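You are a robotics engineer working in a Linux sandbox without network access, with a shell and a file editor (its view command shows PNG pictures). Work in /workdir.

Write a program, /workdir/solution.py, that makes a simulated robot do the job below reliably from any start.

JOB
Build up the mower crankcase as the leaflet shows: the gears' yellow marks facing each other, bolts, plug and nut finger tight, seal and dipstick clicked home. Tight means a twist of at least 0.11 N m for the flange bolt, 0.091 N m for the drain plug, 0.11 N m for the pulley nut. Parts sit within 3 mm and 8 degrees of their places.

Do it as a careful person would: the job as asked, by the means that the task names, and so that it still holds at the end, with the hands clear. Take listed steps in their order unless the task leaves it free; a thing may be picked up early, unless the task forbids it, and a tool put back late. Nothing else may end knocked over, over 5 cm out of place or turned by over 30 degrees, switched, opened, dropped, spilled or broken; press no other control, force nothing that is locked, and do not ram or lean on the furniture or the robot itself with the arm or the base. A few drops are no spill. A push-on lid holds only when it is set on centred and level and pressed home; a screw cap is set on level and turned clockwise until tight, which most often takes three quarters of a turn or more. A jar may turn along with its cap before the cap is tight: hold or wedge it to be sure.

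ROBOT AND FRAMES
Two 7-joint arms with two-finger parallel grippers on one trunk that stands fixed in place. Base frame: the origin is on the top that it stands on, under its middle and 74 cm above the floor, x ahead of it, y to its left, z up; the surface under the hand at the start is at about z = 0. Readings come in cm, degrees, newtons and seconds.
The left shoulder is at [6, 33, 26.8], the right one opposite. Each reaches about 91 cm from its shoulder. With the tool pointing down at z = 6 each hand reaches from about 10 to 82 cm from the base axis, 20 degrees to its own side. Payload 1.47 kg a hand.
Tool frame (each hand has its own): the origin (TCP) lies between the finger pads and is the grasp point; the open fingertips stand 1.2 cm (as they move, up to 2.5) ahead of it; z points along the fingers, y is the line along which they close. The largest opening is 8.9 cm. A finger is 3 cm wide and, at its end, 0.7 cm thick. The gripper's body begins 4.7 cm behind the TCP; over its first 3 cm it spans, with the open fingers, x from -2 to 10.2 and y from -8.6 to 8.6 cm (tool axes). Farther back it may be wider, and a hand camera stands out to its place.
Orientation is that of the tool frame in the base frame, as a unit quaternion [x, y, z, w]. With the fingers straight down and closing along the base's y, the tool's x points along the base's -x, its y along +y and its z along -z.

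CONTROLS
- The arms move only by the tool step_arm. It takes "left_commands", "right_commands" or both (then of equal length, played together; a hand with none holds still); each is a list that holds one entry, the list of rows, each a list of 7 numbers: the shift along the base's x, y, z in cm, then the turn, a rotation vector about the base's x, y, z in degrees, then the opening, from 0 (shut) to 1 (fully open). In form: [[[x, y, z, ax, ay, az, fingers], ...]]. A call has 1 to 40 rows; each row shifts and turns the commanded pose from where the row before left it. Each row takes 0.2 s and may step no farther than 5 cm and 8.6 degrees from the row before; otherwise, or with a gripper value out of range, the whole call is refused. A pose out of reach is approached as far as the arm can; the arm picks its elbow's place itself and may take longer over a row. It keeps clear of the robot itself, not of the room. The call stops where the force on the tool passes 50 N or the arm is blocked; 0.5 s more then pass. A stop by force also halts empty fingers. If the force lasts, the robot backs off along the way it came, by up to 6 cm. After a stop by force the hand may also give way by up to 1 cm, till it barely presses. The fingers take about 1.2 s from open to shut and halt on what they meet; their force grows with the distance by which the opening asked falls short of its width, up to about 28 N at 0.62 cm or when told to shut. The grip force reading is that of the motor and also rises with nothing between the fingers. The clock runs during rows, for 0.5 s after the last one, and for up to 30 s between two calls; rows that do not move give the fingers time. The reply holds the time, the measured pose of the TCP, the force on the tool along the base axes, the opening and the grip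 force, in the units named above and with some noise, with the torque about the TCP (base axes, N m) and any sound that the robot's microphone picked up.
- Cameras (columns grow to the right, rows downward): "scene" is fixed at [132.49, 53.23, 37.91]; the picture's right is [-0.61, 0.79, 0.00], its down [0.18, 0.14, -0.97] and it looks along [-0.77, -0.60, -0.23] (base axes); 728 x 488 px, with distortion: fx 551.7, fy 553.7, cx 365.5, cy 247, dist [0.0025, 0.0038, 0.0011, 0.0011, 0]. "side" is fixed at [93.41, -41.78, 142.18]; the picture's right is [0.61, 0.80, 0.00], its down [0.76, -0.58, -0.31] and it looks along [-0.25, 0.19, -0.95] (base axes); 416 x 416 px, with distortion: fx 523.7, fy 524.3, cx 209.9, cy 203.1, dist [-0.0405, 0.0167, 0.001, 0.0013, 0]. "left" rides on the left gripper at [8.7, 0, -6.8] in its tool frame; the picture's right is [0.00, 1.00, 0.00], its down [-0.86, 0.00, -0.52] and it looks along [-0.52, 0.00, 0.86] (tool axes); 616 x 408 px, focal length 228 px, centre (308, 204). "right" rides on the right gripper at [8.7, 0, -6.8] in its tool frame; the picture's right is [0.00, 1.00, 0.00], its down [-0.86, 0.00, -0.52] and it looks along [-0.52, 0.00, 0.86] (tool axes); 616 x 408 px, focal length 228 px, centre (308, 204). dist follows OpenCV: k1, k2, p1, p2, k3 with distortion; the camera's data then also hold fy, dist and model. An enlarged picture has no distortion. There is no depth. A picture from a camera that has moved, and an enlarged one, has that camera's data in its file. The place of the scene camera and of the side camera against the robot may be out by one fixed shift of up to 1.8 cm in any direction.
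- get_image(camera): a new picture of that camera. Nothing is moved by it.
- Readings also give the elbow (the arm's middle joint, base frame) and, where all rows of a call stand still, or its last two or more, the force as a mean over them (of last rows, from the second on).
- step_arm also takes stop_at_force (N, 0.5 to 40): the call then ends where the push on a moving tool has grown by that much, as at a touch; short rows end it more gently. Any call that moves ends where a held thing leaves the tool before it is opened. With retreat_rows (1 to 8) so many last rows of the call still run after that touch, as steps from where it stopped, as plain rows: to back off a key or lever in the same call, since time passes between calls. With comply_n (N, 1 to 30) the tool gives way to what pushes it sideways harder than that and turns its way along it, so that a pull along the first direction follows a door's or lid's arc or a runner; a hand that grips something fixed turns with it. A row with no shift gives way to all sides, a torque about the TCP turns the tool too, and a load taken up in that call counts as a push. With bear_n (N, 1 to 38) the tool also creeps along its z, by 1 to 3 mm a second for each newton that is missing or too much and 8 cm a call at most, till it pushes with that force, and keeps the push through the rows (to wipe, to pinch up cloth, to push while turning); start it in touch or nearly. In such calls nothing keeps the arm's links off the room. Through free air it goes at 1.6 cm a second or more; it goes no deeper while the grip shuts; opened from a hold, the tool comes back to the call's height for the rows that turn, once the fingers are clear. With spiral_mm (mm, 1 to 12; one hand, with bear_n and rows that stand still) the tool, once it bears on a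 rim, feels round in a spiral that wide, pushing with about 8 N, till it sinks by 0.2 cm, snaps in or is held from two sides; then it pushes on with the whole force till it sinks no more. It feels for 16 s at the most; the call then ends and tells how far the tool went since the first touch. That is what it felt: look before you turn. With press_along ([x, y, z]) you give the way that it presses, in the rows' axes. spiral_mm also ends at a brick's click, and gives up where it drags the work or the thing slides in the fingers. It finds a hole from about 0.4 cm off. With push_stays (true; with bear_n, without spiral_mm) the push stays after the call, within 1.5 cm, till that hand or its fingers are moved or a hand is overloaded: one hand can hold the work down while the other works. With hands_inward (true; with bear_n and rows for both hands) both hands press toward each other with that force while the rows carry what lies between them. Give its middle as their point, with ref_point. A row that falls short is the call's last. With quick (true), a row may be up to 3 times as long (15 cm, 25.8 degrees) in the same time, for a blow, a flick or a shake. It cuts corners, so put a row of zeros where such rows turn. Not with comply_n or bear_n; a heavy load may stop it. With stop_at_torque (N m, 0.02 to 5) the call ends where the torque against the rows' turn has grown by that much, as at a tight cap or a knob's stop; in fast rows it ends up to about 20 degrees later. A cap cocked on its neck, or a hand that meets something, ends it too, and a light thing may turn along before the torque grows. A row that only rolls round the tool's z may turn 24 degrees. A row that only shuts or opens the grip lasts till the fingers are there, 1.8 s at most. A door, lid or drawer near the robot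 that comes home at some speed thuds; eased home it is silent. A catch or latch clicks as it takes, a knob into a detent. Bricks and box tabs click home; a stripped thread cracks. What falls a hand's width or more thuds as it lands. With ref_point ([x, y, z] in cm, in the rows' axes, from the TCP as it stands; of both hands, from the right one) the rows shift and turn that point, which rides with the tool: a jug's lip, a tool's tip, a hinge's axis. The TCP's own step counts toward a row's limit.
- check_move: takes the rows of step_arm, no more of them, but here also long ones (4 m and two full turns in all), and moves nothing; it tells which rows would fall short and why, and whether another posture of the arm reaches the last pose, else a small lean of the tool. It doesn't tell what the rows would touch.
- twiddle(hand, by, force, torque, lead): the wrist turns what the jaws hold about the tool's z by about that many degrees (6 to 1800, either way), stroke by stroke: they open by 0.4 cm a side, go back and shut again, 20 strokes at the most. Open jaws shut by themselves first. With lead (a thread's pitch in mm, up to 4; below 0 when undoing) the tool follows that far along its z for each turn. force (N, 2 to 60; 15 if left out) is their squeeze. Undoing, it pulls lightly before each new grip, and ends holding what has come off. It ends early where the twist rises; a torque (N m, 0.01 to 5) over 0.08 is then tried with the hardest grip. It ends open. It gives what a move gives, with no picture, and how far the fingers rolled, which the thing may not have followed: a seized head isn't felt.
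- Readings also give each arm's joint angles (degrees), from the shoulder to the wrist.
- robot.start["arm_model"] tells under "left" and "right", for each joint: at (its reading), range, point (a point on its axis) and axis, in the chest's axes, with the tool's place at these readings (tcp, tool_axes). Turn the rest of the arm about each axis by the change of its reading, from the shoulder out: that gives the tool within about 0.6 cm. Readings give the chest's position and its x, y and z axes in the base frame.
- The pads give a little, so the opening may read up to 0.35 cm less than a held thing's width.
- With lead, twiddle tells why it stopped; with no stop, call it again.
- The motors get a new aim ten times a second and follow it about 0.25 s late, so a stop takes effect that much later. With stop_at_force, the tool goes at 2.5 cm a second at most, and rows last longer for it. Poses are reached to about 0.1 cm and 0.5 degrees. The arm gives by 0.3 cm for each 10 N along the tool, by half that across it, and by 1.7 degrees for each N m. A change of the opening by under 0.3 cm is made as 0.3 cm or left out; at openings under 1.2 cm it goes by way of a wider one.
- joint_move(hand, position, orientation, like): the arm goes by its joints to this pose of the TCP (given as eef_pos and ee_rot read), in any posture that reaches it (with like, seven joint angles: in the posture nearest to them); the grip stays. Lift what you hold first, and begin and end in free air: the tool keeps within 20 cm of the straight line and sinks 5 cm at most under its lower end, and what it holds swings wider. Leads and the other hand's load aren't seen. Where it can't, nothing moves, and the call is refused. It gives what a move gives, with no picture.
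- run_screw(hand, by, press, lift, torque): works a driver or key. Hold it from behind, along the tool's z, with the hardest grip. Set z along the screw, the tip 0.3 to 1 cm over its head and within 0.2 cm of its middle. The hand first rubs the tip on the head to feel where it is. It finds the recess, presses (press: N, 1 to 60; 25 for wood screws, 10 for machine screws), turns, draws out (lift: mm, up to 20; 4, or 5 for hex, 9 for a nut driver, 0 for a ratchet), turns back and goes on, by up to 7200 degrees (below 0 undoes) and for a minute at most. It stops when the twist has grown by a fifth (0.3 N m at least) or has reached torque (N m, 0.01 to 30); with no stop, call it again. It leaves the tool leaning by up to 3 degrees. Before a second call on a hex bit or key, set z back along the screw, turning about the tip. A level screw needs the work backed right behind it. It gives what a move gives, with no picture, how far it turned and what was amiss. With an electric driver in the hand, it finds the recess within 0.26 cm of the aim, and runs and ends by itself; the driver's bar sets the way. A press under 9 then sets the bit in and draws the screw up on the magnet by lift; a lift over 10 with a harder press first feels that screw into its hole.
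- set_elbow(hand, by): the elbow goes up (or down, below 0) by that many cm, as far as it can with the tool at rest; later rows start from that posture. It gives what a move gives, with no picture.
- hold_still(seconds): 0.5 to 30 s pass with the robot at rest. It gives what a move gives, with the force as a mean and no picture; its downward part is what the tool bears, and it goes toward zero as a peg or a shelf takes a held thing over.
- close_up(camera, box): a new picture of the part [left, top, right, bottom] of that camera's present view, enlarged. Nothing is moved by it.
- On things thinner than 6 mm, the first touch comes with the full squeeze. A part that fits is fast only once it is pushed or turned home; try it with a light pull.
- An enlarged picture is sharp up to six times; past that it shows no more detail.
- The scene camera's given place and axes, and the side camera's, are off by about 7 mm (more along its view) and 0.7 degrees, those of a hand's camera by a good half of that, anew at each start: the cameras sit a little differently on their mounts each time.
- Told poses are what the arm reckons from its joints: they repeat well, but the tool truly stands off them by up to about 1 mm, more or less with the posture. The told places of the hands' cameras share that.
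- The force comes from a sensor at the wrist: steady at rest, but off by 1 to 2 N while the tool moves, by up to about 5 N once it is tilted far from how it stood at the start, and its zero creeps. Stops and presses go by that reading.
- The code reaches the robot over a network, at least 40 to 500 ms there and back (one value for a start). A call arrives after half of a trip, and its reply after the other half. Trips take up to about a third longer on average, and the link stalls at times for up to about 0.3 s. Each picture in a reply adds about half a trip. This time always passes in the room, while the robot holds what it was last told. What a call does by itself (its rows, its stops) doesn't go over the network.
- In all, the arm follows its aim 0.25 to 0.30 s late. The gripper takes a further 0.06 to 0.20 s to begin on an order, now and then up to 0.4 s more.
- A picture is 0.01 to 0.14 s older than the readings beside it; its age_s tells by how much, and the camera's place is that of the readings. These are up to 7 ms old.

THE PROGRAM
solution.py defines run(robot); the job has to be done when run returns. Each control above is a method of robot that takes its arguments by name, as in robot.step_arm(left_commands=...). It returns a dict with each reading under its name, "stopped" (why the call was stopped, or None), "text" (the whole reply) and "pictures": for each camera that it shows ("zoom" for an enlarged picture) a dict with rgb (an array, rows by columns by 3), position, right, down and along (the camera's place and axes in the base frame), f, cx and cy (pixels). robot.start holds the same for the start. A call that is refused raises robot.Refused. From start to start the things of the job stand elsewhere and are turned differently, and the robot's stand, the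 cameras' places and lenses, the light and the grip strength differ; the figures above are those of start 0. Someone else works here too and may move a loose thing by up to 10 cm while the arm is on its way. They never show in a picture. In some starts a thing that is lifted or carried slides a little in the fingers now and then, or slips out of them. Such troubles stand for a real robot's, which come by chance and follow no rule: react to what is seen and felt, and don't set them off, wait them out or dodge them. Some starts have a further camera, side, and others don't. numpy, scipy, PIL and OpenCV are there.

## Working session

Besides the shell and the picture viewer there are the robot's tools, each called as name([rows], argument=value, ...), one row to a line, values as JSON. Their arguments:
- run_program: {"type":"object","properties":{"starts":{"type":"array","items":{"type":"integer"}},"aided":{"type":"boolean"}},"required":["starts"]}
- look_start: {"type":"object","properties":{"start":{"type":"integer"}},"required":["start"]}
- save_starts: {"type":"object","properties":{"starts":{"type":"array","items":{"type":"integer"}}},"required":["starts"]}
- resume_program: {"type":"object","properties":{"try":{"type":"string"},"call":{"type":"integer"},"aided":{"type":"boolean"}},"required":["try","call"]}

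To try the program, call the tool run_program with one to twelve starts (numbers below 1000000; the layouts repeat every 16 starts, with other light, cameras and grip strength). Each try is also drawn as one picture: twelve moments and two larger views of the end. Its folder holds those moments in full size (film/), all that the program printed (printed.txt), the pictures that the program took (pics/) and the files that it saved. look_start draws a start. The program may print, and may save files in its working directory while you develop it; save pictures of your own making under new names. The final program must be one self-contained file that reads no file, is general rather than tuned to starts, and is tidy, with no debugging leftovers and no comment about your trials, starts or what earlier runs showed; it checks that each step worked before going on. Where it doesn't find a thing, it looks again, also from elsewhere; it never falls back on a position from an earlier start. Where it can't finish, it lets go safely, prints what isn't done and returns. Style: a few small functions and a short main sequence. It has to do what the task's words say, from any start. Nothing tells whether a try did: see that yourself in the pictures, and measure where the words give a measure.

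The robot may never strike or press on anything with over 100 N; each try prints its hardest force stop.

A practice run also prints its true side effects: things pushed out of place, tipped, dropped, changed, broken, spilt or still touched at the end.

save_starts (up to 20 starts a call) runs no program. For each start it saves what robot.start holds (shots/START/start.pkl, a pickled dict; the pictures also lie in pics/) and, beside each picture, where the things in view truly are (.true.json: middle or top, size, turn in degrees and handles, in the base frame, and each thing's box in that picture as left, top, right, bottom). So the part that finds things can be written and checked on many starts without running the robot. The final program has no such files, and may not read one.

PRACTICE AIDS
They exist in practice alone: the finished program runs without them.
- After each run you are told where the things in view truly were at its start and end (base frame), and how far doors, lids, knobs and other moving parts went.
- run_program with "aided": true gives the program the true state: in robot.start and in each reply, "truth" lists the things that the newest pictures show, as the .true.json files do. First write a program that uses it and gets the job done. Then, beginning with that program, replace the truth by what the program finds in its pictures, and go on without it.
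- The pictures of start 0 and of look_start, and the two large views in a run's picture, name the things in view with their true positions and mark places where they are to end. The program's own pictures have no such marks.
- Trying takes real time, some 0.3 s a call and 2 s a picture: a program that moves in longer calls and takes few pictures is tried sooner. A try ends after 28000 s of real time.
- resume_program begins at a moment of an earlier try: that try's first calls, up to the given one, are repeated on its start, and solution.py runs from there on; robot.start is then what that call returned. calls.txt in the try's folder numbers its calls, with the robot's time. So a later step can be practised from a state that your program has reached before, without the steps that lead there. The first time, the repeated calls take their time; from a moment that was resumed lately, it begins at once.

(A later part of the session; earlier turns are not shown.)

```bash
cd /workdir && cat src/h_handling.py src/i_gasket.py
```

```text
# ---------------------------------------------------------------- picking, passing on, laying down

def measure(hand):
    """Finds how the held part now lies in the fingers."""
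    part, tool = hand.load.part, hand.pose
    view = hand.look(carry(tool, hand.load.points), 0.9)
    pose, pads = hand.held, tool @ shift(z=fingertip(hand.gap) - 0.4)
    if part.period == 60:
        pose = orient(part, fit(part.shape, pose, [view], (.1, .05, .15, 1, 3, 3), pads)[0], [view])
    near = fit(part.shape, pose, [view], (.08, .05, .15, 1.5, 3, 3), pads)
    far = fit(part.shape, pose, [view], (.25, .1, .5, 4, 10, 6), pads, searches=2)
    pose, score = far if far[1] > near[1] + 0.04 else near
    if score < 0.3:
        raise Failure(f'the {part.name} is not seen in the fingers')
    hand.load = Thing(part, inv(tool) @ (orient(part, pose, [view]) if part.flat else pose), score)


def close_on(hand, thing, width):
    """Shuts the fingers; the rubber seal is only pinched, so that it stays round."""
    hand.grip(width - 0.4 if thing.part is SEAL else 0)
    gap = hand.gap
    if not max(0.85 * width - 0.35, 0.08) < gap < 1.17 * width + 0.3:
        hand.grip(gap + 1)
        raise Failure(f'the fingers closed to {gap:.2f} cm on the {thing.part.name}')
    hand.load, hand.source = Thing(thing.part, inv(hand.pose) @ thing.pose), thing.pose


def release(hand, spare=0.7):
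    hand.load = None
    hand.grip(hand.gap + spare)


def confirm(hand, thing):
    """A last look at a thing that is about to be taken; it may have been moved."""
    view = hand.look(thing.points, 1.2)
    pose, score = fit(thing.part.shape, thing.pose, [view], (.12, .12, .03, .5, .5, 1.5))
    if score < 0.35 or norm(offset(thing.pose, pose)[:3]) > 0.5:
        raise Failure(f'the {thing.part.name} is not where it was seen')
    thing.pose = pose


def reach_for(hand, thing, grasp):
    if hand.feel(thing.pose @ grasp.tool) > 0.25:
        raise Failure(f'the fingers met something on the way to the {thing.part.name}')


def pick(bench, thing, hand, grasp, opening):
    """Takes a loose thing and lifts it; the try counts as a setback until the thing is seen in the fingers."""
    bench.tried.append(thing.pose @ grasp.tool)
    hand.grip(opening)
    bench.bring(hand, thing.pose @ grasp.tool @ shift(z=-3.5))
    if bench.relief(thing).hidden(thing, (hand.pose @ hand.camera)[:3, 3]) < 0.35:
        confirm(hand, thing)
    reach_for(hand, thing, grasp)
    close_on(hand, thing, grasp.width)
    bench.loose = [other for other in bench.loose
                   if other is not thing and (other.part is not thing.part or thing.part.count > 1)]
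    hand.go(shift(z=4) @ hand.aim, 0.8)
    measure(hand)
    bench.tried.pop()
    return hand


def taking(giver, part, outward):
    """The best grasp by the top, the camera outward, on a part that the giver holds by its stem."""
    def cost(grasp):
        x, _, z = carry(inv(giver) @ part.pose @ grasp.tool, np.vstack(fingers(grasp.width)[::len(FINGER)])).T
        room = max(-1.55 - x[z < 2.6].max(initial=-9), z.min() - 2.5)
        return grasp.cost + 10 * max(0.25 - room, 0) - 5 * (part.pose @ grasp.tool)[:3, 0] @ outward
    return min(top_grasps(part.part), key=cost)


def meeting(bench, giver, taker):
    """Where to pass a part held by its stem, both hands leaning alike: the giver's pose and the taker's outside."""
    relief, lean = bench.relief().grown(1), (180 - tilt(giver.load.pose)) / 2
    outward = turn(X, taker.side * -lean)[:3, 1] * taker.side
    leaning = turn(X, -giver.side * lean) @ downward((0, 0, 0), -90 * giver.side)
    for y, z, x in itertools.product((20, 26, -20, -26), (9, 12, 15, 18, 22, 27, 32), (0, -5, 5)):
        pose = shift(*carry(bench.case, (x, y * giver.side, z))) @ leaning
        part = Thing(giver.load.part, pose @ giver.load.pose)
        stand = part.pose @ taking(pose, part, outward).tool
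        if all(relief.clearance(at, gripper(3)) > 2 and strain(hand, at) < 0.7
               for hand, at in ((giver, pose), (taker, stand), (taker, stand @ shift(z=-10)))):
            return pose, outward
    raise Failure('the hands find no place to meet')


def pass_on(bench, giver):
    """The other hand takes the part by its top; gives that hand."""
    taker, part = bench.other(giver), giver.load.part
    if part is DOWEL and giver.load.pose[0, 2] > 0.5:
        giver.load.pose = giver.load.pose @ part.flip
    pose, outward = meeting(bench, giver, taker)
    bench.bring(giver, pose)
    thing = Thing(part, giver.held)
    grasp = taking(giver.pose, thing, outward)
    taker.grip(grasp.width + 2)
    taker.travel(thing.pose @ grasp.tool @ shift(z=-10), bench.relief())
    measure(giver)
    thing.pose = taker.case @ inv(giver.case) @ giver.held
    taker.go(thing.pose @ grasp.tool @ shift(z=-3), 2)
    view, pads = taker.look(thing.points, 1.2), taker.case @ inv(giver.case) @ giver.pose
    for piece in fingers(giver.gap)[::len(FINGER)]:
        view.blind |= view.silhouette(carry(pads, piece), 2) & ~view.silhouette(thing.points[-len(thing.points) // 2:])
    for spread in ((.15, .15, .15, 1, 3, 1), (.1, .1, .1, 2, 2, 2)):
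        about = frame(thing.middle, pads[:3, :3])
        thing.pose = fit(part.shape, orient(part, thing.pose, [view]), [view], spread, about)[0]
    grasp = taking(pads, thing, outward)
    taker.go(thing.pose @ grasp.tool @ shift(z=-2), 1, rest=0)
    reach_for(taker, thing, grasp)
    close_on(taker, thing, grasp.width)
    taker.source = giver.source
    release(giver, 1.8)
    giver.back_off(9)
    taker.back_off(3)
    measure(taker)
    return taker


LEANS = [downward((0, 0, 0), 0, pitch) @ turn(X, roll) for pitch, roll in
         [(0, 0), (20, 0), (-20, 0), (35, 0), (-35, 0), (50, 0), (-50, 0), (66, 0), (0, 40), (0, -40)]]


def slant(part, pose):
    """How far a part is from lying flat, and the right way up if it is a gear."""
    return tilt(pose) if part in GEARS else min(tilt(pose), 180 - tilt(pose))


def resting_place(bench, hand):
    """A tool pose that lays the held part where both hands reach it, else where it came from.

    It is to stand upright if it can, else to lie with its top towards the robot.
    """
    part, relief, points, ways = hand.load.part, bench.relief().grown(1), hand.points(), []
    lies = part in STEMS and (tilt(hand.load.pose) < 160 or part in (BOLT, DIPSTICK, PLUG))
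    for yaw, lean in itertools.product(range(0, 360, 30), LEANS):
        tool = turn(Z, yaw) @ lean
        pose = tool @ hand.load.pose
        cost = 180 - tilt(tool) + 0.2 * abs(wrap(heading(pose[:3, 2]) - 180)) if lies else slant(part, pose)
        step = [*-carry(pose, part.middle)[:2], BOARD + 0.03 - carry(tool, points)[:, 2].min()]
        fall = step[2] + carry(pose, part.points)[:, 2].min() - BOARD
        ways.append((cost + 10 * fall + 0.1 * abs(wrap(yaw - 180)), shift(*step) @ tool))
    around = np.vstack([ring(share * (part.shape.size / 2 + 0.5), BOARD)[::10] for share in (0.3, 0.65, 1)])
    spots = [carry(bench.case, (x, y * side, 0)) * [1, 1, 0]
             for x in np.arange(-10, 11, 2.5) for y in np.arange(17, 38, 2.5) for side in (1, -1)]
    spots = [spot for spot in spots if abs(relief.above(around + spot)).max() < 0.1]
    spots.sort(key=lambda spot: norm(spot - 47 * X) + 0.4 * abs(spot[1] - hand.aim[1, 3]))
    for (_, tool), spot in itertools.product(sorted(ways, key=lambda way: way[0]), spots[:25]):
        pose = shift(*spot) @ tool
        if relief.clearance(pose, points) > 0 and strain(hand, pose) < 0.8 and part is not COVER:
            return pose
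    return hand.source @ inv(hand.load.pose)


def lay_down(bench, hand):
    pose = resting_place(bench, hand)
    bench.bring(hand, shift(z=2) @ pose)
    hand.feel(shift(z=-0.2) @ pose, 0.25)
    thing = Thing(hand.load.part, hand.held)
    release(hand, 1.5)
    thing.pose = shift(z=-bench.relief().above(thing.points).min()) @ thing.pose
    bench.loose.append(thing)
    hand.rise(5)


def stances(bench, thing):
    """Poses of the shut fingers just behind a thing, each with the way to push and how far off its middle that is."""
    lowest, top = thing.span
    leaning = np.cross(Z, unit((thing.middle - bench.case[:3, 3]) * [1, 1, 0]))
    for angle, yaw, lean, height, aside in itertools.product(
            range(0, 360, 15), range(0, 360, 90), (0, 15, 30), {lowest, max(lowest, BOARD)}, (0, -0.7, 0.7, -1.4, 1.4)):
        track = shift(*thing.middle[:2]) @ turn(Z, angle)
        tool = turn(Z, -angle) @ turn(leaning, lean) @ downward((0, 0, 0), angle + yaw)
        tips = carry(tool, np.vstack(fingers(0)))
        bottom = tips[:, 2].min()
        step = np.array([0, aside - tips[tips[:, 2] < bottom + 0.9, 1].mean(), height + 0.2 - bottom])
        tips, points = (tips + step)[tips[:, 2] + step[2] < top], carry(inv(track), thing.points)
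        left, right = np.percentile(tips[:, 1], (0, 100)) if len(tips) else (0, 0)
        outside = np.abs(points[:, 1] - (left + right) / 2) - (right - left) / 2
        if (points[outside < -0.3, 2] > height + 0.5).any():
            step[0] = points[outside < 0.3, 0].min() - tips[:, 0].max() - 0.35
            yield track @ shift(*step) @ tool, track[:3, 0], max(left, -right, 0)


def shoves(bench, thing, grasps):
    """Ways to push a thing, but off nothing, to where more of the grasps have room: cost, hand, start and end."""
    relief, shut, middle, options = bench.relief(thing), gripper(0), thing.middle, []
    narrow, wide = relief.grown(-0.3), relief.grown(0.2)
    tries = np.array([carry(shift(*middle) @ turn(Z, RANDOM.normal(0, 20)) @ shift(*-middle) @ thing.pose @ grasp.tool,
                            gripper(grasp.width + 0.7)[::5]) for grasp in RANDOM.choice(grasps, 300)])

    @functools.cache
    def chance(x, y):
        return np.sqrt((wide.above(tries + (x, y, 0)).min(1) > 0).mean())

    for start, way, lever in stances(bench, thing):
        room, ends = relief.leeway(start, shut), []
        for far in np.arange(0, 5.1, 0.5) if room >= 0 else ():
            end, ahead = shift(*(far + 0.35) * way) @ start, middle + (far + 0.8) * way
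            if (relief.clearance(end, shut) < 0.05 or narrow.above(thing.points + far * way).min() < -0.3
                    or way[0] > 0.01 and (not on_board(bench.case, ahead) or thing.on_case)):
                break
            ends.append((0.1 * far - 12 * chance(*np.round(2 * far * way[:2]) / 2), end))
        if ends[2:]:
            cost, end = min(ends[2:], key=lambda option: option[0])
            cost += 12 * chance(0, 0) + lever + 0.12 / (room + 0.04) + 0.01 * (180 - tilt(start))
            options.append((cost + bench.setbacks(start), start, end))
    return [(cost + max(strain(hand, start), strain(hand, end)), hand, start, end)
            for cost, start, end in sorted(options, key=lambda option: option[0])[:60] for hand in bench.hands]


def shove(bench, thing, hand, start, end):
    bench.tried.append(start)
    hand.grip(0)
    bench.bring(hand, shift(z=3) @ start)
    if hand.feel(start) < 0.25:
        hand.feel(end, 0.25)
        thing.pose = shift(*0.7 * (hand.pose - start)[:3, 3] * [1, 1, 0]) @ thing.pose
    hand.rise(4)


def hand_over(bench, *how):
    return pass_on(bench, pick(bench, *how))


def lay_aside(bench, *how):
    lay_down(bench, pick(bench, *how))


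def ways_to_get(bench, seat, thing):
    """What can be done next to get the thing to its seat, as cost, action and arguments; detours only if need be."""
    part, ways = thing.part, []
    if tilt(thing.pose) < 48:
        options = pick_options(bench, thing, top_grasps(part))[:160 // len(seat.yaws)]
        ways = [(cost + placing(bench, hand, seat, grasp)[0] - 2.5, pick, thing, hand, grasp, opening)
                for cost, hand, grasp, opening in options]
    elif part in STEMS:
        takers = [hand for hand in bench.hands if placing(bench, hand, seat, next(top_grasps(part)))[0] < np.inf]
        ways = [(cost, hand_over, thing, hand, *how) for cost, hand, *how
                in pick_options(bench, thing, stem_grasps(thing)) if bench.other(hand) in takers]
    grasps = list(loose_grasps(thing)) if all(way[0] > 2.5 for way in ways) else []
    for grasp in grasps if part not in STEMS else ():
        grasp.cost += 0.03 * min(slant(part, lean @ inv(grasp.tool)) for lean in LEANS)
    ways += [(cost + 1.5, lay_aside, thing, *how) for cost, *how in pick_options(bench, thing, grasps)]
    if all(way[0] > 4.5 for way in ways):
        ways += [(cost + 3.5, lay_aside, other, *how) for other in bench.loose if other.crowds(thing)
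                 for cost, *how in pick_options(bench, other, loose_grasps(other))]
        if grasps and part is not COVER:
            ways += [(cost + 5.5, shove, thing, *how) for cost, *how in shoves(bench, thing, grasps)]
    return ways


def fetch(bench, seat):
    """Picks a part for the seat; gives the hand that holds it by its top, or None if things had to be moved first."""
    thing = bench.find(seat.part)
    if thing.part in REVERSIBLE and tilt(thing.pose) > 90:
        thing.pose = thing.pose @ thing.part.flip
    cost, action, *how = min(ways_to_get(bench, seat, thing), key=lambda way: way[0], default=(np.inf, None))
    if cost == np.inf:
        bench.tried.append(thing.pose)
        raise Failure(f'the fingers have no room at the {thing.part.name}')
    return action(bench, *how)


# ---------------------------------------------------------------- the gasket, which may only be held by its faces

HOOK_PITCH, HOOK_GAP = 36, 1.0


def edge_grip(end, roll, pitch=0, gap=0.2):
    """The tool, in the gasket's frame, with its lower pad at the lower edge of an end band."""
    return (turn(Z, end) @ shift(y=-8.77) @ turn(X, -90 - pitch)
            @ shift(0, -gap / 2, 0.45 - fingertip(gap)) @ turn(Z, roll))


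def take_gasket(bench, seat):
    """Slides one finger under an end of the gasket that stands free, shuts on its faces and lifts it level."""
    thing, options = bench.find(GASKET), []
    relief = bench.relief(thing)
    for hand, end, roll in itertools.product(bench.hands, (0, 180), (0, 180)):
        hooked = thing.pose @ edge_grip(end, roll, HOOK_PITCH, HOOK_GAP)
        room = relief.leeway(shift(z=0.15) @ hooked, gripper(HOOK_GAP))
        cost = min(strain(hand, shift(z=1) @ pose @ edge_grip(end, roll)) for pose in seat.poses(hand.case))
        if room >= 0.2:
            options.append((cost + strain(hand, hooked) - room - 0.2 * hooked[0, 0], hand, end, roll))
    cost, hand, end, roll = min(options, key=lambda option: option[0], default=(np.inf, None, 0, 0))
    if cost == np.inf:
        raise Failure('no finger gets under the gasket')
    inward = (thing.pose @ turn(Z, end))[:3, 1] * [1, 1, 0]
    hand.grip(HOOK_GAP)
    bench.bring(hand, shift(*3 * Z - 1.5 * inward) @ thing.pose @ edge_grip(end, roll, HOOK_PITCH, HOOK_GAP))
    confirm(hand, thing)
    hooked = thing.pose @ edge_grip(end, roll, HOOK_PITCH, HOOK_GAP)
    hand.feel(shift(*0.4 * Z - 1.2 * inward) @ hooked)
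    hand.feel(shift(*-0.2 * Z - 1.2 * inward) @ hooked, 0.1, 3)
    higher = hand.pose[2, 3] + 0.07 - hooked[2, 3]
    hand.feel(shift(*higher * Z + (0.1 - 1.4 * higher) * inward) @ hooked, 0.3)
    hand.opening = 0
    hand.rows([np.r_[-0.07 * Z, 0, 0, 0]] * 3 + [np.zeros(6)] * 2)
    hand.go(shift(z=6) @ thing.pose @ edge_grip(end, roll), 0.4)
    if hand.gap < 0.08:
        raise Failure('the fingers missed the gasket')
    hand.load, hand.source = Thing(GASKET, inv(edge_grip(end, roll))), thing.pose
    bench.loose.remove(thing)
    return hand


def greenness(pose, view):
    """The share of the gasket's band that looks green if it lies at this pose."""
    band = carry(pose, dotted(rounded_box(5.06, 8.41, 2.5, 0.2), 0.3)[:, :3])
    return view.sample(np.float32(colours(view)['green']), view.project(band[view.shows(band)])[None]).mean()


def watch(hand, watcher):
    """Finds how the gasket lies in the fingers with the other hand's camera."""
    tool = watcher.case @ inv(hand.case) @ hand.pose
    view = watcher.look(carry(tool, hand.load.points), 1.5)
    fits = [fit(GASKET.shape, tool @ hand.load.pose, [view], (size, .05, size, 1, 6 * size, .5), tool, 2)
            for size in (0.15, 0.4, 0.8)]
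    pose, score = max(fits, key=lambda found: found[1] + greenness(found[0], view))
    if score > 0.35 and greenness(pose, view) > 0.6:
        hand.load = Thing(GASKET, inv(tool) @ pose, score)


def lay_gasket(bench, hand, seat):
    """Sets the gasket on the dowels, its far end on the rim, and draws the lower finger out."""
    watcher = bench.other(hand)
    pose = min(seat.poses(hand.case), key=lambda pose: strain(hand, shift(z=1) @ pose @ inv(hand.load.pose)))
    tool = pose @ inv(hand.load.pose)
    pose = shift(z=0.47) @ nudge(pose, np.r_[0, 0, 0, 2.5 * np.cross(Z, tool[:3, 2])])
    bench.bring(hand, shift(z=seat.top + 1.5 - RIM) @ tool)
    seat.served = True
    hand.feel(shift(z=1.6) @ pose @ inv(hand.load.pose))
    watcher.travel(downward(carry(bench.case, (-7, 0, 28)), 180, 15), bench.relief())
    for height in (1.3, 0):
        watch(hand, watcher)
        hand.feel(shift(z=height) @ pose @ inv(hand.load.pose), 0.15, 4)
    release(hand, 0.35)
    hand.back_off(4)
    bench.park(watcher)
```

```bash
cd /workdir && cat src/f_bench.py src/g_grasps.py
```

```text
# ---------------------------------------------------------------- the bench

class Bench:
    """Both hands, the case, the parts that lie about and those that are built in."""

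    def __init__(self, robot):
        readings = dict(robot.start)
        self.hands = [Hand(robot, name, readings) for name in ('left', 'right')]
        self.case, self.loose, self.built, self.tried = shift(50), [], [], []
        self.ground, self.strays, self.before = Relief(self.case), itertools.cycle((0, -3, 1.5)), None

    @property
    def holder(self):
        """The hand that holds a part, if any."""
        return next((hand for hand in self.hands if hand.load), None)

    def relief(self, without=None):
        return self.ground.with_parts(thing for thing in self.loose + self.built if thing is not without)

    def setbacks(self, pose):
        """What it costs to reach again for a place where a grasp has failed."""
        return 1.5 * sum(norm(pose[:3, 3] - other[:3, 3]) < 1 and np.vdot(pose[:3, :3], other[:3, :3]) > 2.88
                         for other in self.tried)

    def other(self, hand):
        return self.hands[hand is self.hands[0]]

    def park(self, hand):
        if hand.aim[1, 3] * hand.side < 47 or hand.aim[2, 3] < 25:
            hand.travel(downward((44, 48 * hand.side, 30), 180), self.relief())

    def bring(self, hand, goal):
        """Takes the hand to the goal after the other one has made room."""
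        self.park(self.other(hand))
        relief = self.relief()
        for stop in self.detour(hand, goal, relief) if hand.load and hand.load.part.radius < 4 else ():
            hand.travel(stop, relief)
        hand.travel(goal, relief)

    def detour(self, hand, goal, relief):
        """Poses on the way to the goal that keep a held part off the places where a fall would be worst."""
        start, end = (carry(inv(self.case) @ pose, hand.load.middle)[:2] for pose in (hand.aim, goal))
        corners = list(itertools.product((-9, 9), (-13, 13)))
        gates = [(-9, end[1]), (9, end[1]), (end[0], -13), (end[0], 13)]
        poses = {place: shift(*self.case[:3, :3] @ [*(place - end), 2]) @ goal for place in corners + gates}
        toll = {place: 1 + 3 * strain(hand, pose) + 99 * (relief.clearance(pose, hand.points()) < 1.5)
                for place, pose in poses.items()}

        def cost(way):
            line = dotted([start, *way, end], 0.5)[:, :2]
            risk = sum(weight * (np.abs(line - box[:2]) < box[2:]).all(1).sum() for *box, weight in PITFALLS)
            return risk + 0.06 * len(line) + sum(map(toll.get, way))
        ways = [(), *((place,) for place in poses), *itertools.product(corners, gates)]
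        return [poses[place] for place in min(ways, key=cost)]

    def sight(self, hand, place):
        """The case's pose as it shows round this place from where the hand now stands."""
        top = ([Thing(Part('case', '', CASE, pieces=[CASE.marks[:, :3]]), self.case)]
               + [thing for thing in self.built if thing.part in (GASKET, COVER)])[-1]
        near = carry(top.pose, top.part.shape.marks[:, :3])
        view = hand.look(near[np.argsort(norm((near - place)[:, :2]))[:len(near) // 3]], 0.3)
        if hand.load:
            view.blind |= view.silhouette(carry(hand.pose, hand.load.points), 3)
        expected = hand.case @ inv(self.case) @ top.pose
        seen, score = fit(top.part.shape, expected, [view], (.1, .1, .02, 0, 0, .1), shift(*place))
        return seen @ inv(expected) @ hand.case if score > 0.4 else hand.case

    def get_bearings(self):
        """Finds the case and, on it, how each camera really sits on its hand."""
        for hand in self.hands:
            for x, y, z in ((44, 5, 32), (41, -3, 35), (47, 10, 30)):
                self.bring(hand, downward((x, y * hand.side, z), 180, 15))
                view = hand.look(box_corners(50, 0, 12, 24, 0) + RIM * Z)
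                case = scan(CASE, [shift(50) @ turn(Z, yaw) for yaw in range(-12, 13, 3)], view, 16, 0.3)[0]
                views = [(hand.pose, view)]
                for place, yaw in (((0, 0, 24), 90), ((0, 0, 24), 270), ((-3, 20 * hand.side, 28), 180)):
                    self.bring(hand, downward(carry(case, place), yaw))
                    views.append((hand.pose, hand.look(carry(case, CASE.marks[:, :3]), 1.5)))
                camera, case, error = calibrate(views, case)
                if error < 1.5:
                    break
            else:
                raise Failure('the crankcase was not found')
            hand.camera, hand.case, self.case, self.ground = camera, case, case, Relief(case)

    def survey(self):
        """Looks the whole board over, each time from other places, and notes where the loose parts lie."""
        views, board = [], carry(self.case, np.mgrid[-15:16, -40:41, 1:2].reshape(3, -1).T)
        stray = next(self.strays)
        for hand in sorted(self.hands, key=lambda hand: abs(hand.aim[1, 3])):
            tiles = []
            for x, y in ((11, 11), (-8, 11), (-8, 35), (10, 35)):
                middle = carry(self.case, (x + stray, (y + stray) * hand.side, 0))
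                self.bring(hand, downward(middle + (-7, 0, 32), 180, 15))
                tiles.append(hand.look(box_corners(*middle[:2], 12, 15, 0), 0))
            wood = [view.sample(tints(view), view.project(board[view.shows(board)])[None])[0] for view in tiles]
            for view in tiles:
                view.wood = hand.wood = np.median(np.vstack(wood), 0)
            views += tiles
        wanted = [part for part in KIT if sum(thing.part is part for thing in self.built) < part.count]
        self.loose = [thing for thing in self.loose if thing.on_case] + inventory(views, self.case, wanted)

    def overview(self, hand):
        """A picture of the whole case, always from the same place."""
        hand.grip(2)
        self.bring(hand, downward(carry(self.case, (-8, 0, 30)), 180, 15))
        return hand.look(carry(self.case, box_corners(-2.5, 0, 10, 10, 0) + RIM * Z))

    def memorise(self):
        """Keeps a picture of the case as it is now."""
        hand = min(self.hands, key=lambda hand: abs(hand.aim[1, 3]))
        self.before = hand, self.overview(hand)

    def fallen(self, part):
        """What has turned up on the case since it was memorised, taken to be this part, or None."""
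        hand, before = self.before
        view = self.overview(hand)
        within = np.any([view.silhouette(carry(self.case, box_corners(*box))) for box in CASE_BOXES], 0)
        changed, scale = np.float32(changes(before, view) & within), view.f / (view.pose[2, 3] - RIM)
        dense = changed * (cv2.GaussianBlur(changed, (0, 0), 0.2 * scale) > 0.6)
        middle = cv2.minMaxLoc(cv2.GaussianBlur(dense, (0, 0), 0.2 * min(part.shape.size, 10) * scale))[3]
        top = max([RIM, *(thing.span[1] for thing in self.built)])
        sight = np.array([view.ray(middle, z) for z in np.arange(top, 5, -0.1)])
        hits = sight[self.ground.with_parts(self.built).above(sight) < 0]
        if len(hits) and dense.sum() > 0.15 * part.radius * scale ** 2:
            return Thing(part, shift(*hits[0]), float(part in SMALL))
        return None

    def viewpoints(self, thing):
        """A hand and two poses for it, from which its camera sees the thing from above and aslant."""
        relief, around, heights = self.relief(), self.relief(thing), np.arange(6, 25, 2) + 1.5 * thing.part.radius
        for limit, height, hiding, lean in itertools.product((0.5, 9), heights, (0.1, 0.4), (0, 15)):
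            for hand in sorted(self.hands, key=lambda hand: -hand.side * thing.middle[1]):
                now, points = heading(-hand.aim[:3, 0]), gripper(hand.gap)
                leaning = shift(*thing.middle) @ turn(np.cross(hand.outward(thing.middle), Z), lean)
                for yaw in sorted(range(0, 360, 30), key=lambda yaw: abs(wrap(yaw - now))):
                    aslant = leaning @ downward(height * Z, yaw)
                    poses = [aslant @ turn(Y, 10) @ shift(-8), aslant]
                    if all(around.hidden(thing, (pose @ hand.camera)[:3, 3]) < hiding
                           and relief.clearance(pose, points) > 2 and strain(hand, pose) < limit for pose in poses):
                        return hand, poses
        raise OutOfSight(f'no hand gets near the {thing.part.name}')

    def regard(self, thing, margin):
        """Two close views of the thing, and the hand that took them."""
        hand, poses = self.viewpoints(thing)
        views = []
        for pose in poses:
            self.bring(hand, pose)
            views.append(hand.look(thing.points, margin))
        return hand, views

    def inspect(self, thing):
        """Replaces a loose thing by what a close look from two sides shows round it; gives what is at its place."""
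        try:
            hand, views = self.regard(thing, 2.5)
        except OutOfSight:
            return None
        finally:
            self.loose.remove(thing)
        if thing.on_case:
            seen = [found for found in hunt(thing, views) if found.score > 0.45]
        else:
            masks = free_colours(views[0], self.case, [other for other in self.loose if other.part not in SMALL])
            seen = [found for part in (SMALL if thing.part in SMALL else [thing.part])
                    for found in candidates(part, views, masks[part.colour], hand.case, thing.pose)]
        away = {found: norm((found.middle - thing.middle)[:2]) for found in seen}
        seen.sort(key=lambda found: 0.03 * away[found] + 0.05 * (tilt(found.pose) > 150) - found.score)
        kept = [found for found in seen if away[found] < 2.5 and found.score > 0.33][:1]
        for found in seen if thing.part in SMALL and not thing.on_case else ():
            if found.score > 0.45 and not any(found.overlaps(other) or found.gap_to(other) < 0.5 for other in kept):
                kept.append(found)
        for found in kept:
            level(found, views)
        self.loose = [other for other in self.loose if not any(map(other.same, kept))] + kept
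        return kept[0] if kept and away[kept[0]] < 2.5 else None

    def promise(self, thing):
        """How much is to be hoped from going for this thing next."""
        return thing.score - 0.5 * sum(norm(pose[:3, 3] - thing.middle) < 5 for pose in self.tried)

    def find(self, part):
        """A loose part of this kind, freshly seen, with its neighbours known."""
        for _ in range(3):
            for _ in range(12):
                likely = [thing for thing in self.loose if (part in SMALL if thing.vague else thing.part is part)]
                found = likely and self.inspect(max(likely, key=self.promise))
                if found and found.part is part:
                    for other in [other for other in self.loose if other.crowds(found)]:
                        if other in self.loose:
                            self.inspect(other)
                    return min((thing for thing in self.loose if thing.part is part and not thing.vague),
                               key=lambda thing: norm(thing.middle - found.middle))
            part.tumble()
            self.survey()
            self.loose += filter(None, [self.fallen(part)])
        raise Failure(f'the {part.name} is nowhere to be seen')


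# ---------------------------------------------------------------- grasps

class Grasp:
    """Where the tool stands in a part's frame, the width that it closes on, and how poor a hold that is."""

    def __init__(self, tool, width, cost=0.0):
        self.tool, self.width, self.cost = tool, width, cost


ROUND, FLATS = range(0, 360, 15), range(0, 360, 60)
# From above: the width, the lowest and the highest place for the fingertips, and the tool's yaws.
HANDLES = {
    CRANK_GEAR: (2.9, 1.1, 1.3, ROUND), CAMSHAFT: (1.4, 4.2, 4.8, ROUND), SPOOL: (1.24, 0.5, 1.0, ROUND),
    GOVERNOR_GEAR: (3.9, 0.25, 0.5, np.arange(0, 360, 22.5)), THRUST_WASHER: (3.4, -0.3, 0, ROUND),
    BEARING: (4.0, 0.6, 0.75, ROUND), DOWEL: (1.0, 1.5, 1.8, ROUND), COVER: (4.4, 2.0, 2.3, (0, 180)),
    BOLT: (1.3, 2.9, 3.05, FLATS), SEAL: (3.2, 0.4, 0.55, ROUND), DIPSTICK: (2.0, 4.5, 5.0, ROUND),
    PLUG: (1.6, 1.25, 1.5, FLATS), PULLEY: (5.4, 0.15, 1.3, ROUND), PULLEY_WASHER: (2.96, -0.2, 0, ROUND),
    NUT: (1.64, 0.3, 0.55, FLATS)}
# By the lower end, which leaves the top to the other hand: the width and how far up the pads may come.
STEMS = {BOLT: (0.76, 2.45), DOWEL: (1.0, 1.2), DIPSTICK: (0.4, 3.25), PLUG: (0.94, 0.78), SPOOL: (1.8, 0.7)}


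def top_grasps(part):
    width, lowest, highest, yaws = HANDLES[part]
    for yaw, share in itertools.product(yaws, (0, 0.5, 1)):
        tips = lowest + share * (highest - lowest)
        yield Grasp(downward((*(CRANK if part is COVER else (0, 0)), tips + fingertip(width)), yaw), width, 0.6 * share)


def stem_grasps(thing):
    """Grasps by the lower end of a part that lies on its side, with its top away from the camera, or on its head."""
    width, station = STEMS[thing.part]
    for flip in [np.eye(4)] + [thing.part.flip] * (thing.part is DOWEL):
        pose = thing.pose @ flip
        lean = tilt(pose)
        for yaw in ROUND if lean > 150 else ():
            yield Grasp(flip @ turn(Z, yaw) @ shift(z=station - fingertip(width)), width)
        for angle, roll, depth in itertools.product({max(lean, 72), 72, 81, 90, 100, 110}, (0, -10, 10, -22, 22),
                                                    (0.8, 0.6, 0.45, 0.3, 0.2)):
            margin = 1.55 + thing.part.radius * abs(np.tan(np.radians(angle - 90)))
            if abs(angle - lean) < 35 and angle < 115:
                tool = downward((0, 0, station), heading(-pose[2, :2]) + roll, -angle)
                yield Grasp(flip @ tool @ shift(margin, 0, depth - fingertip(width)), width,
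                            0.01 * (abs(angle - 90) + abs(roll)) + 0.005 * abs(angle - lean) + 0.25 / depth)


def pinch(thing, tool):
    """The grasp that pads with their tips at this pose would get on two spots that face each other, or None."""
    within = inv(tool) @ thing.pose
    local = carry(within, thing.part.points)
    held = local[(np.abs(local[:, 0]) < 1.55) & (local[:, 2] < 0.35)]
    if len(held) < 10:
        return None
    one, other = (held[side * held[:, 1] > (side * held[:, 1]).max() - 0.04].mean(0) for side in (1, -1))
    (x, y, z), (dx, width, dz) = (one + other) / 2, one - other
    lever, skew = norm((thing.middle - carry(tool, (x, y, z)))[:2]), np.hypot(dx, dz) / (width + 1e-6)
    if not (skew < 0.3 and 0.3 < width < 7.7 and abs(x) < 1.1 and z < -0.17 and lever < 1.8):
        return None
    cost = 0.01 * (180 - tilt(tool)) + 0.2 * (abs(x) + lever) - 0.15 / z + 3 * skew
    return Grasp(inv(within) @ shift(0, y, -fingertip(width)), width, cost)


def loose_grasps(thing):
    """Any grasps from above that are good enough to lay a part elsewhere; a lying pin is taken across or endwise."""
    lying, (lowest, top) = thing.part in STEMS and 45 < tilt(thing.pose) < 135, thing.span
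    heights = np.arange(lowest + 0.13, top - 0.4, 0.25)[-6:]
    for yaw, roll, pitch in itertools.product(range(0, 360, 90 if lying else 15),
                                              (0, -12, 12, -24, 24) if lying else (0,), (0, -12, 12, -24, 24)):
        track = shift(*thing.middle[:2]) @ turn(Z, heading(thing.pose[:3, 2]) + yaw)
        tool = turn(Y, 180 + pitch) @ turn(X, roll)
        for slide, height in itertools.product(np.arange(-2.8, 2.9, 0.4), heights):
            grasp = pinch(thing, track @ shift(slide, 0, height + 1.25 * np.abs(tool[2, :2]).sum()) @ tool)
            if grasp:
                yield grasp


def strain(hand, pose):
    """How awkward it is for the arm to stand here and a little higher; infinite if it cannot."""
    joints = hand.joints_for(pose)
    if joints is None or hand.joints_for(shift(z=5) @ pose) is None:
        return np.inf
    sunk = max(joints[1] - 44 - 0.25 * max(joints[0], 20), 0) * (joints[0] > 0)
    return 0.02 * max(joints[1] - 45, 0) + 0.12 * sunk + 0.002 * abs(joints[6]) + 0.02 * max(abs(joints[6]) - 150, 0)


def pick_options(bench, thing, grasps):
    """The grasps that have room round the thing, each with a hand and an opening, the best first."""
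    relief, options = bench.relief(thing), []
    for grasp in grasps:
        pose = shift(z=0.2 * (thing.part.height < 0.35)) @ thing.pose @ grasp.tool
        for spare in (1.4, 0.9, 0.5):
            room = relief.leeway(pose, gripper(grasp.width + spare, grasp.width)) if tilt(pose) > 130 else -1
            if room >= 0:
                cost = grasp.cost + 0.12 / (min(room, spare / 2) + 0.04) + bench.setbacks(pose)
                options.append((cost, grasp, min(grasp.width + spare, FULL_GAP)))
    best = {}
    for cost, grasp, opening in sorted(options, key=lambda option: option[0]):
        best.setdefault(grasp, (cost, opening))
    options = [(cost + strain(hand, thing.pose @ grasp.tool), hand, grasp, opening)
               for grasp, (cost, opening) in itertools.islice(best.items(), 80) for hand in bench.hands]
    return sorted((option for option in options if option[0] < np.inf), key=lambda option: option[0])


def placing(bench, hand, seat, grasp):
    """The best way for this hand to seat a part held so: its cost, the part's pose, and how far it has to drop."""
    relief, points, options = bench.relief().grown(0.1), gripper(grasp.width + 0.6, grasp.width), []
    for pose in seat.poses(hand.case):
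        tool = pose @ grasp.tool
        drop = max(0.1 - relief.clearance(tool, points), 0)
        if drop < seat.drop:
            room = relief.leeway(shift(z=drop) @ tool, points)
            options.append((drop + 0.1 / (room + 0.1) + strain(hand, shift(z=drop) @ tool), pose, drop))
    return min(options, key=lambda option: option[0], default=(np.inf, None, 0))
```

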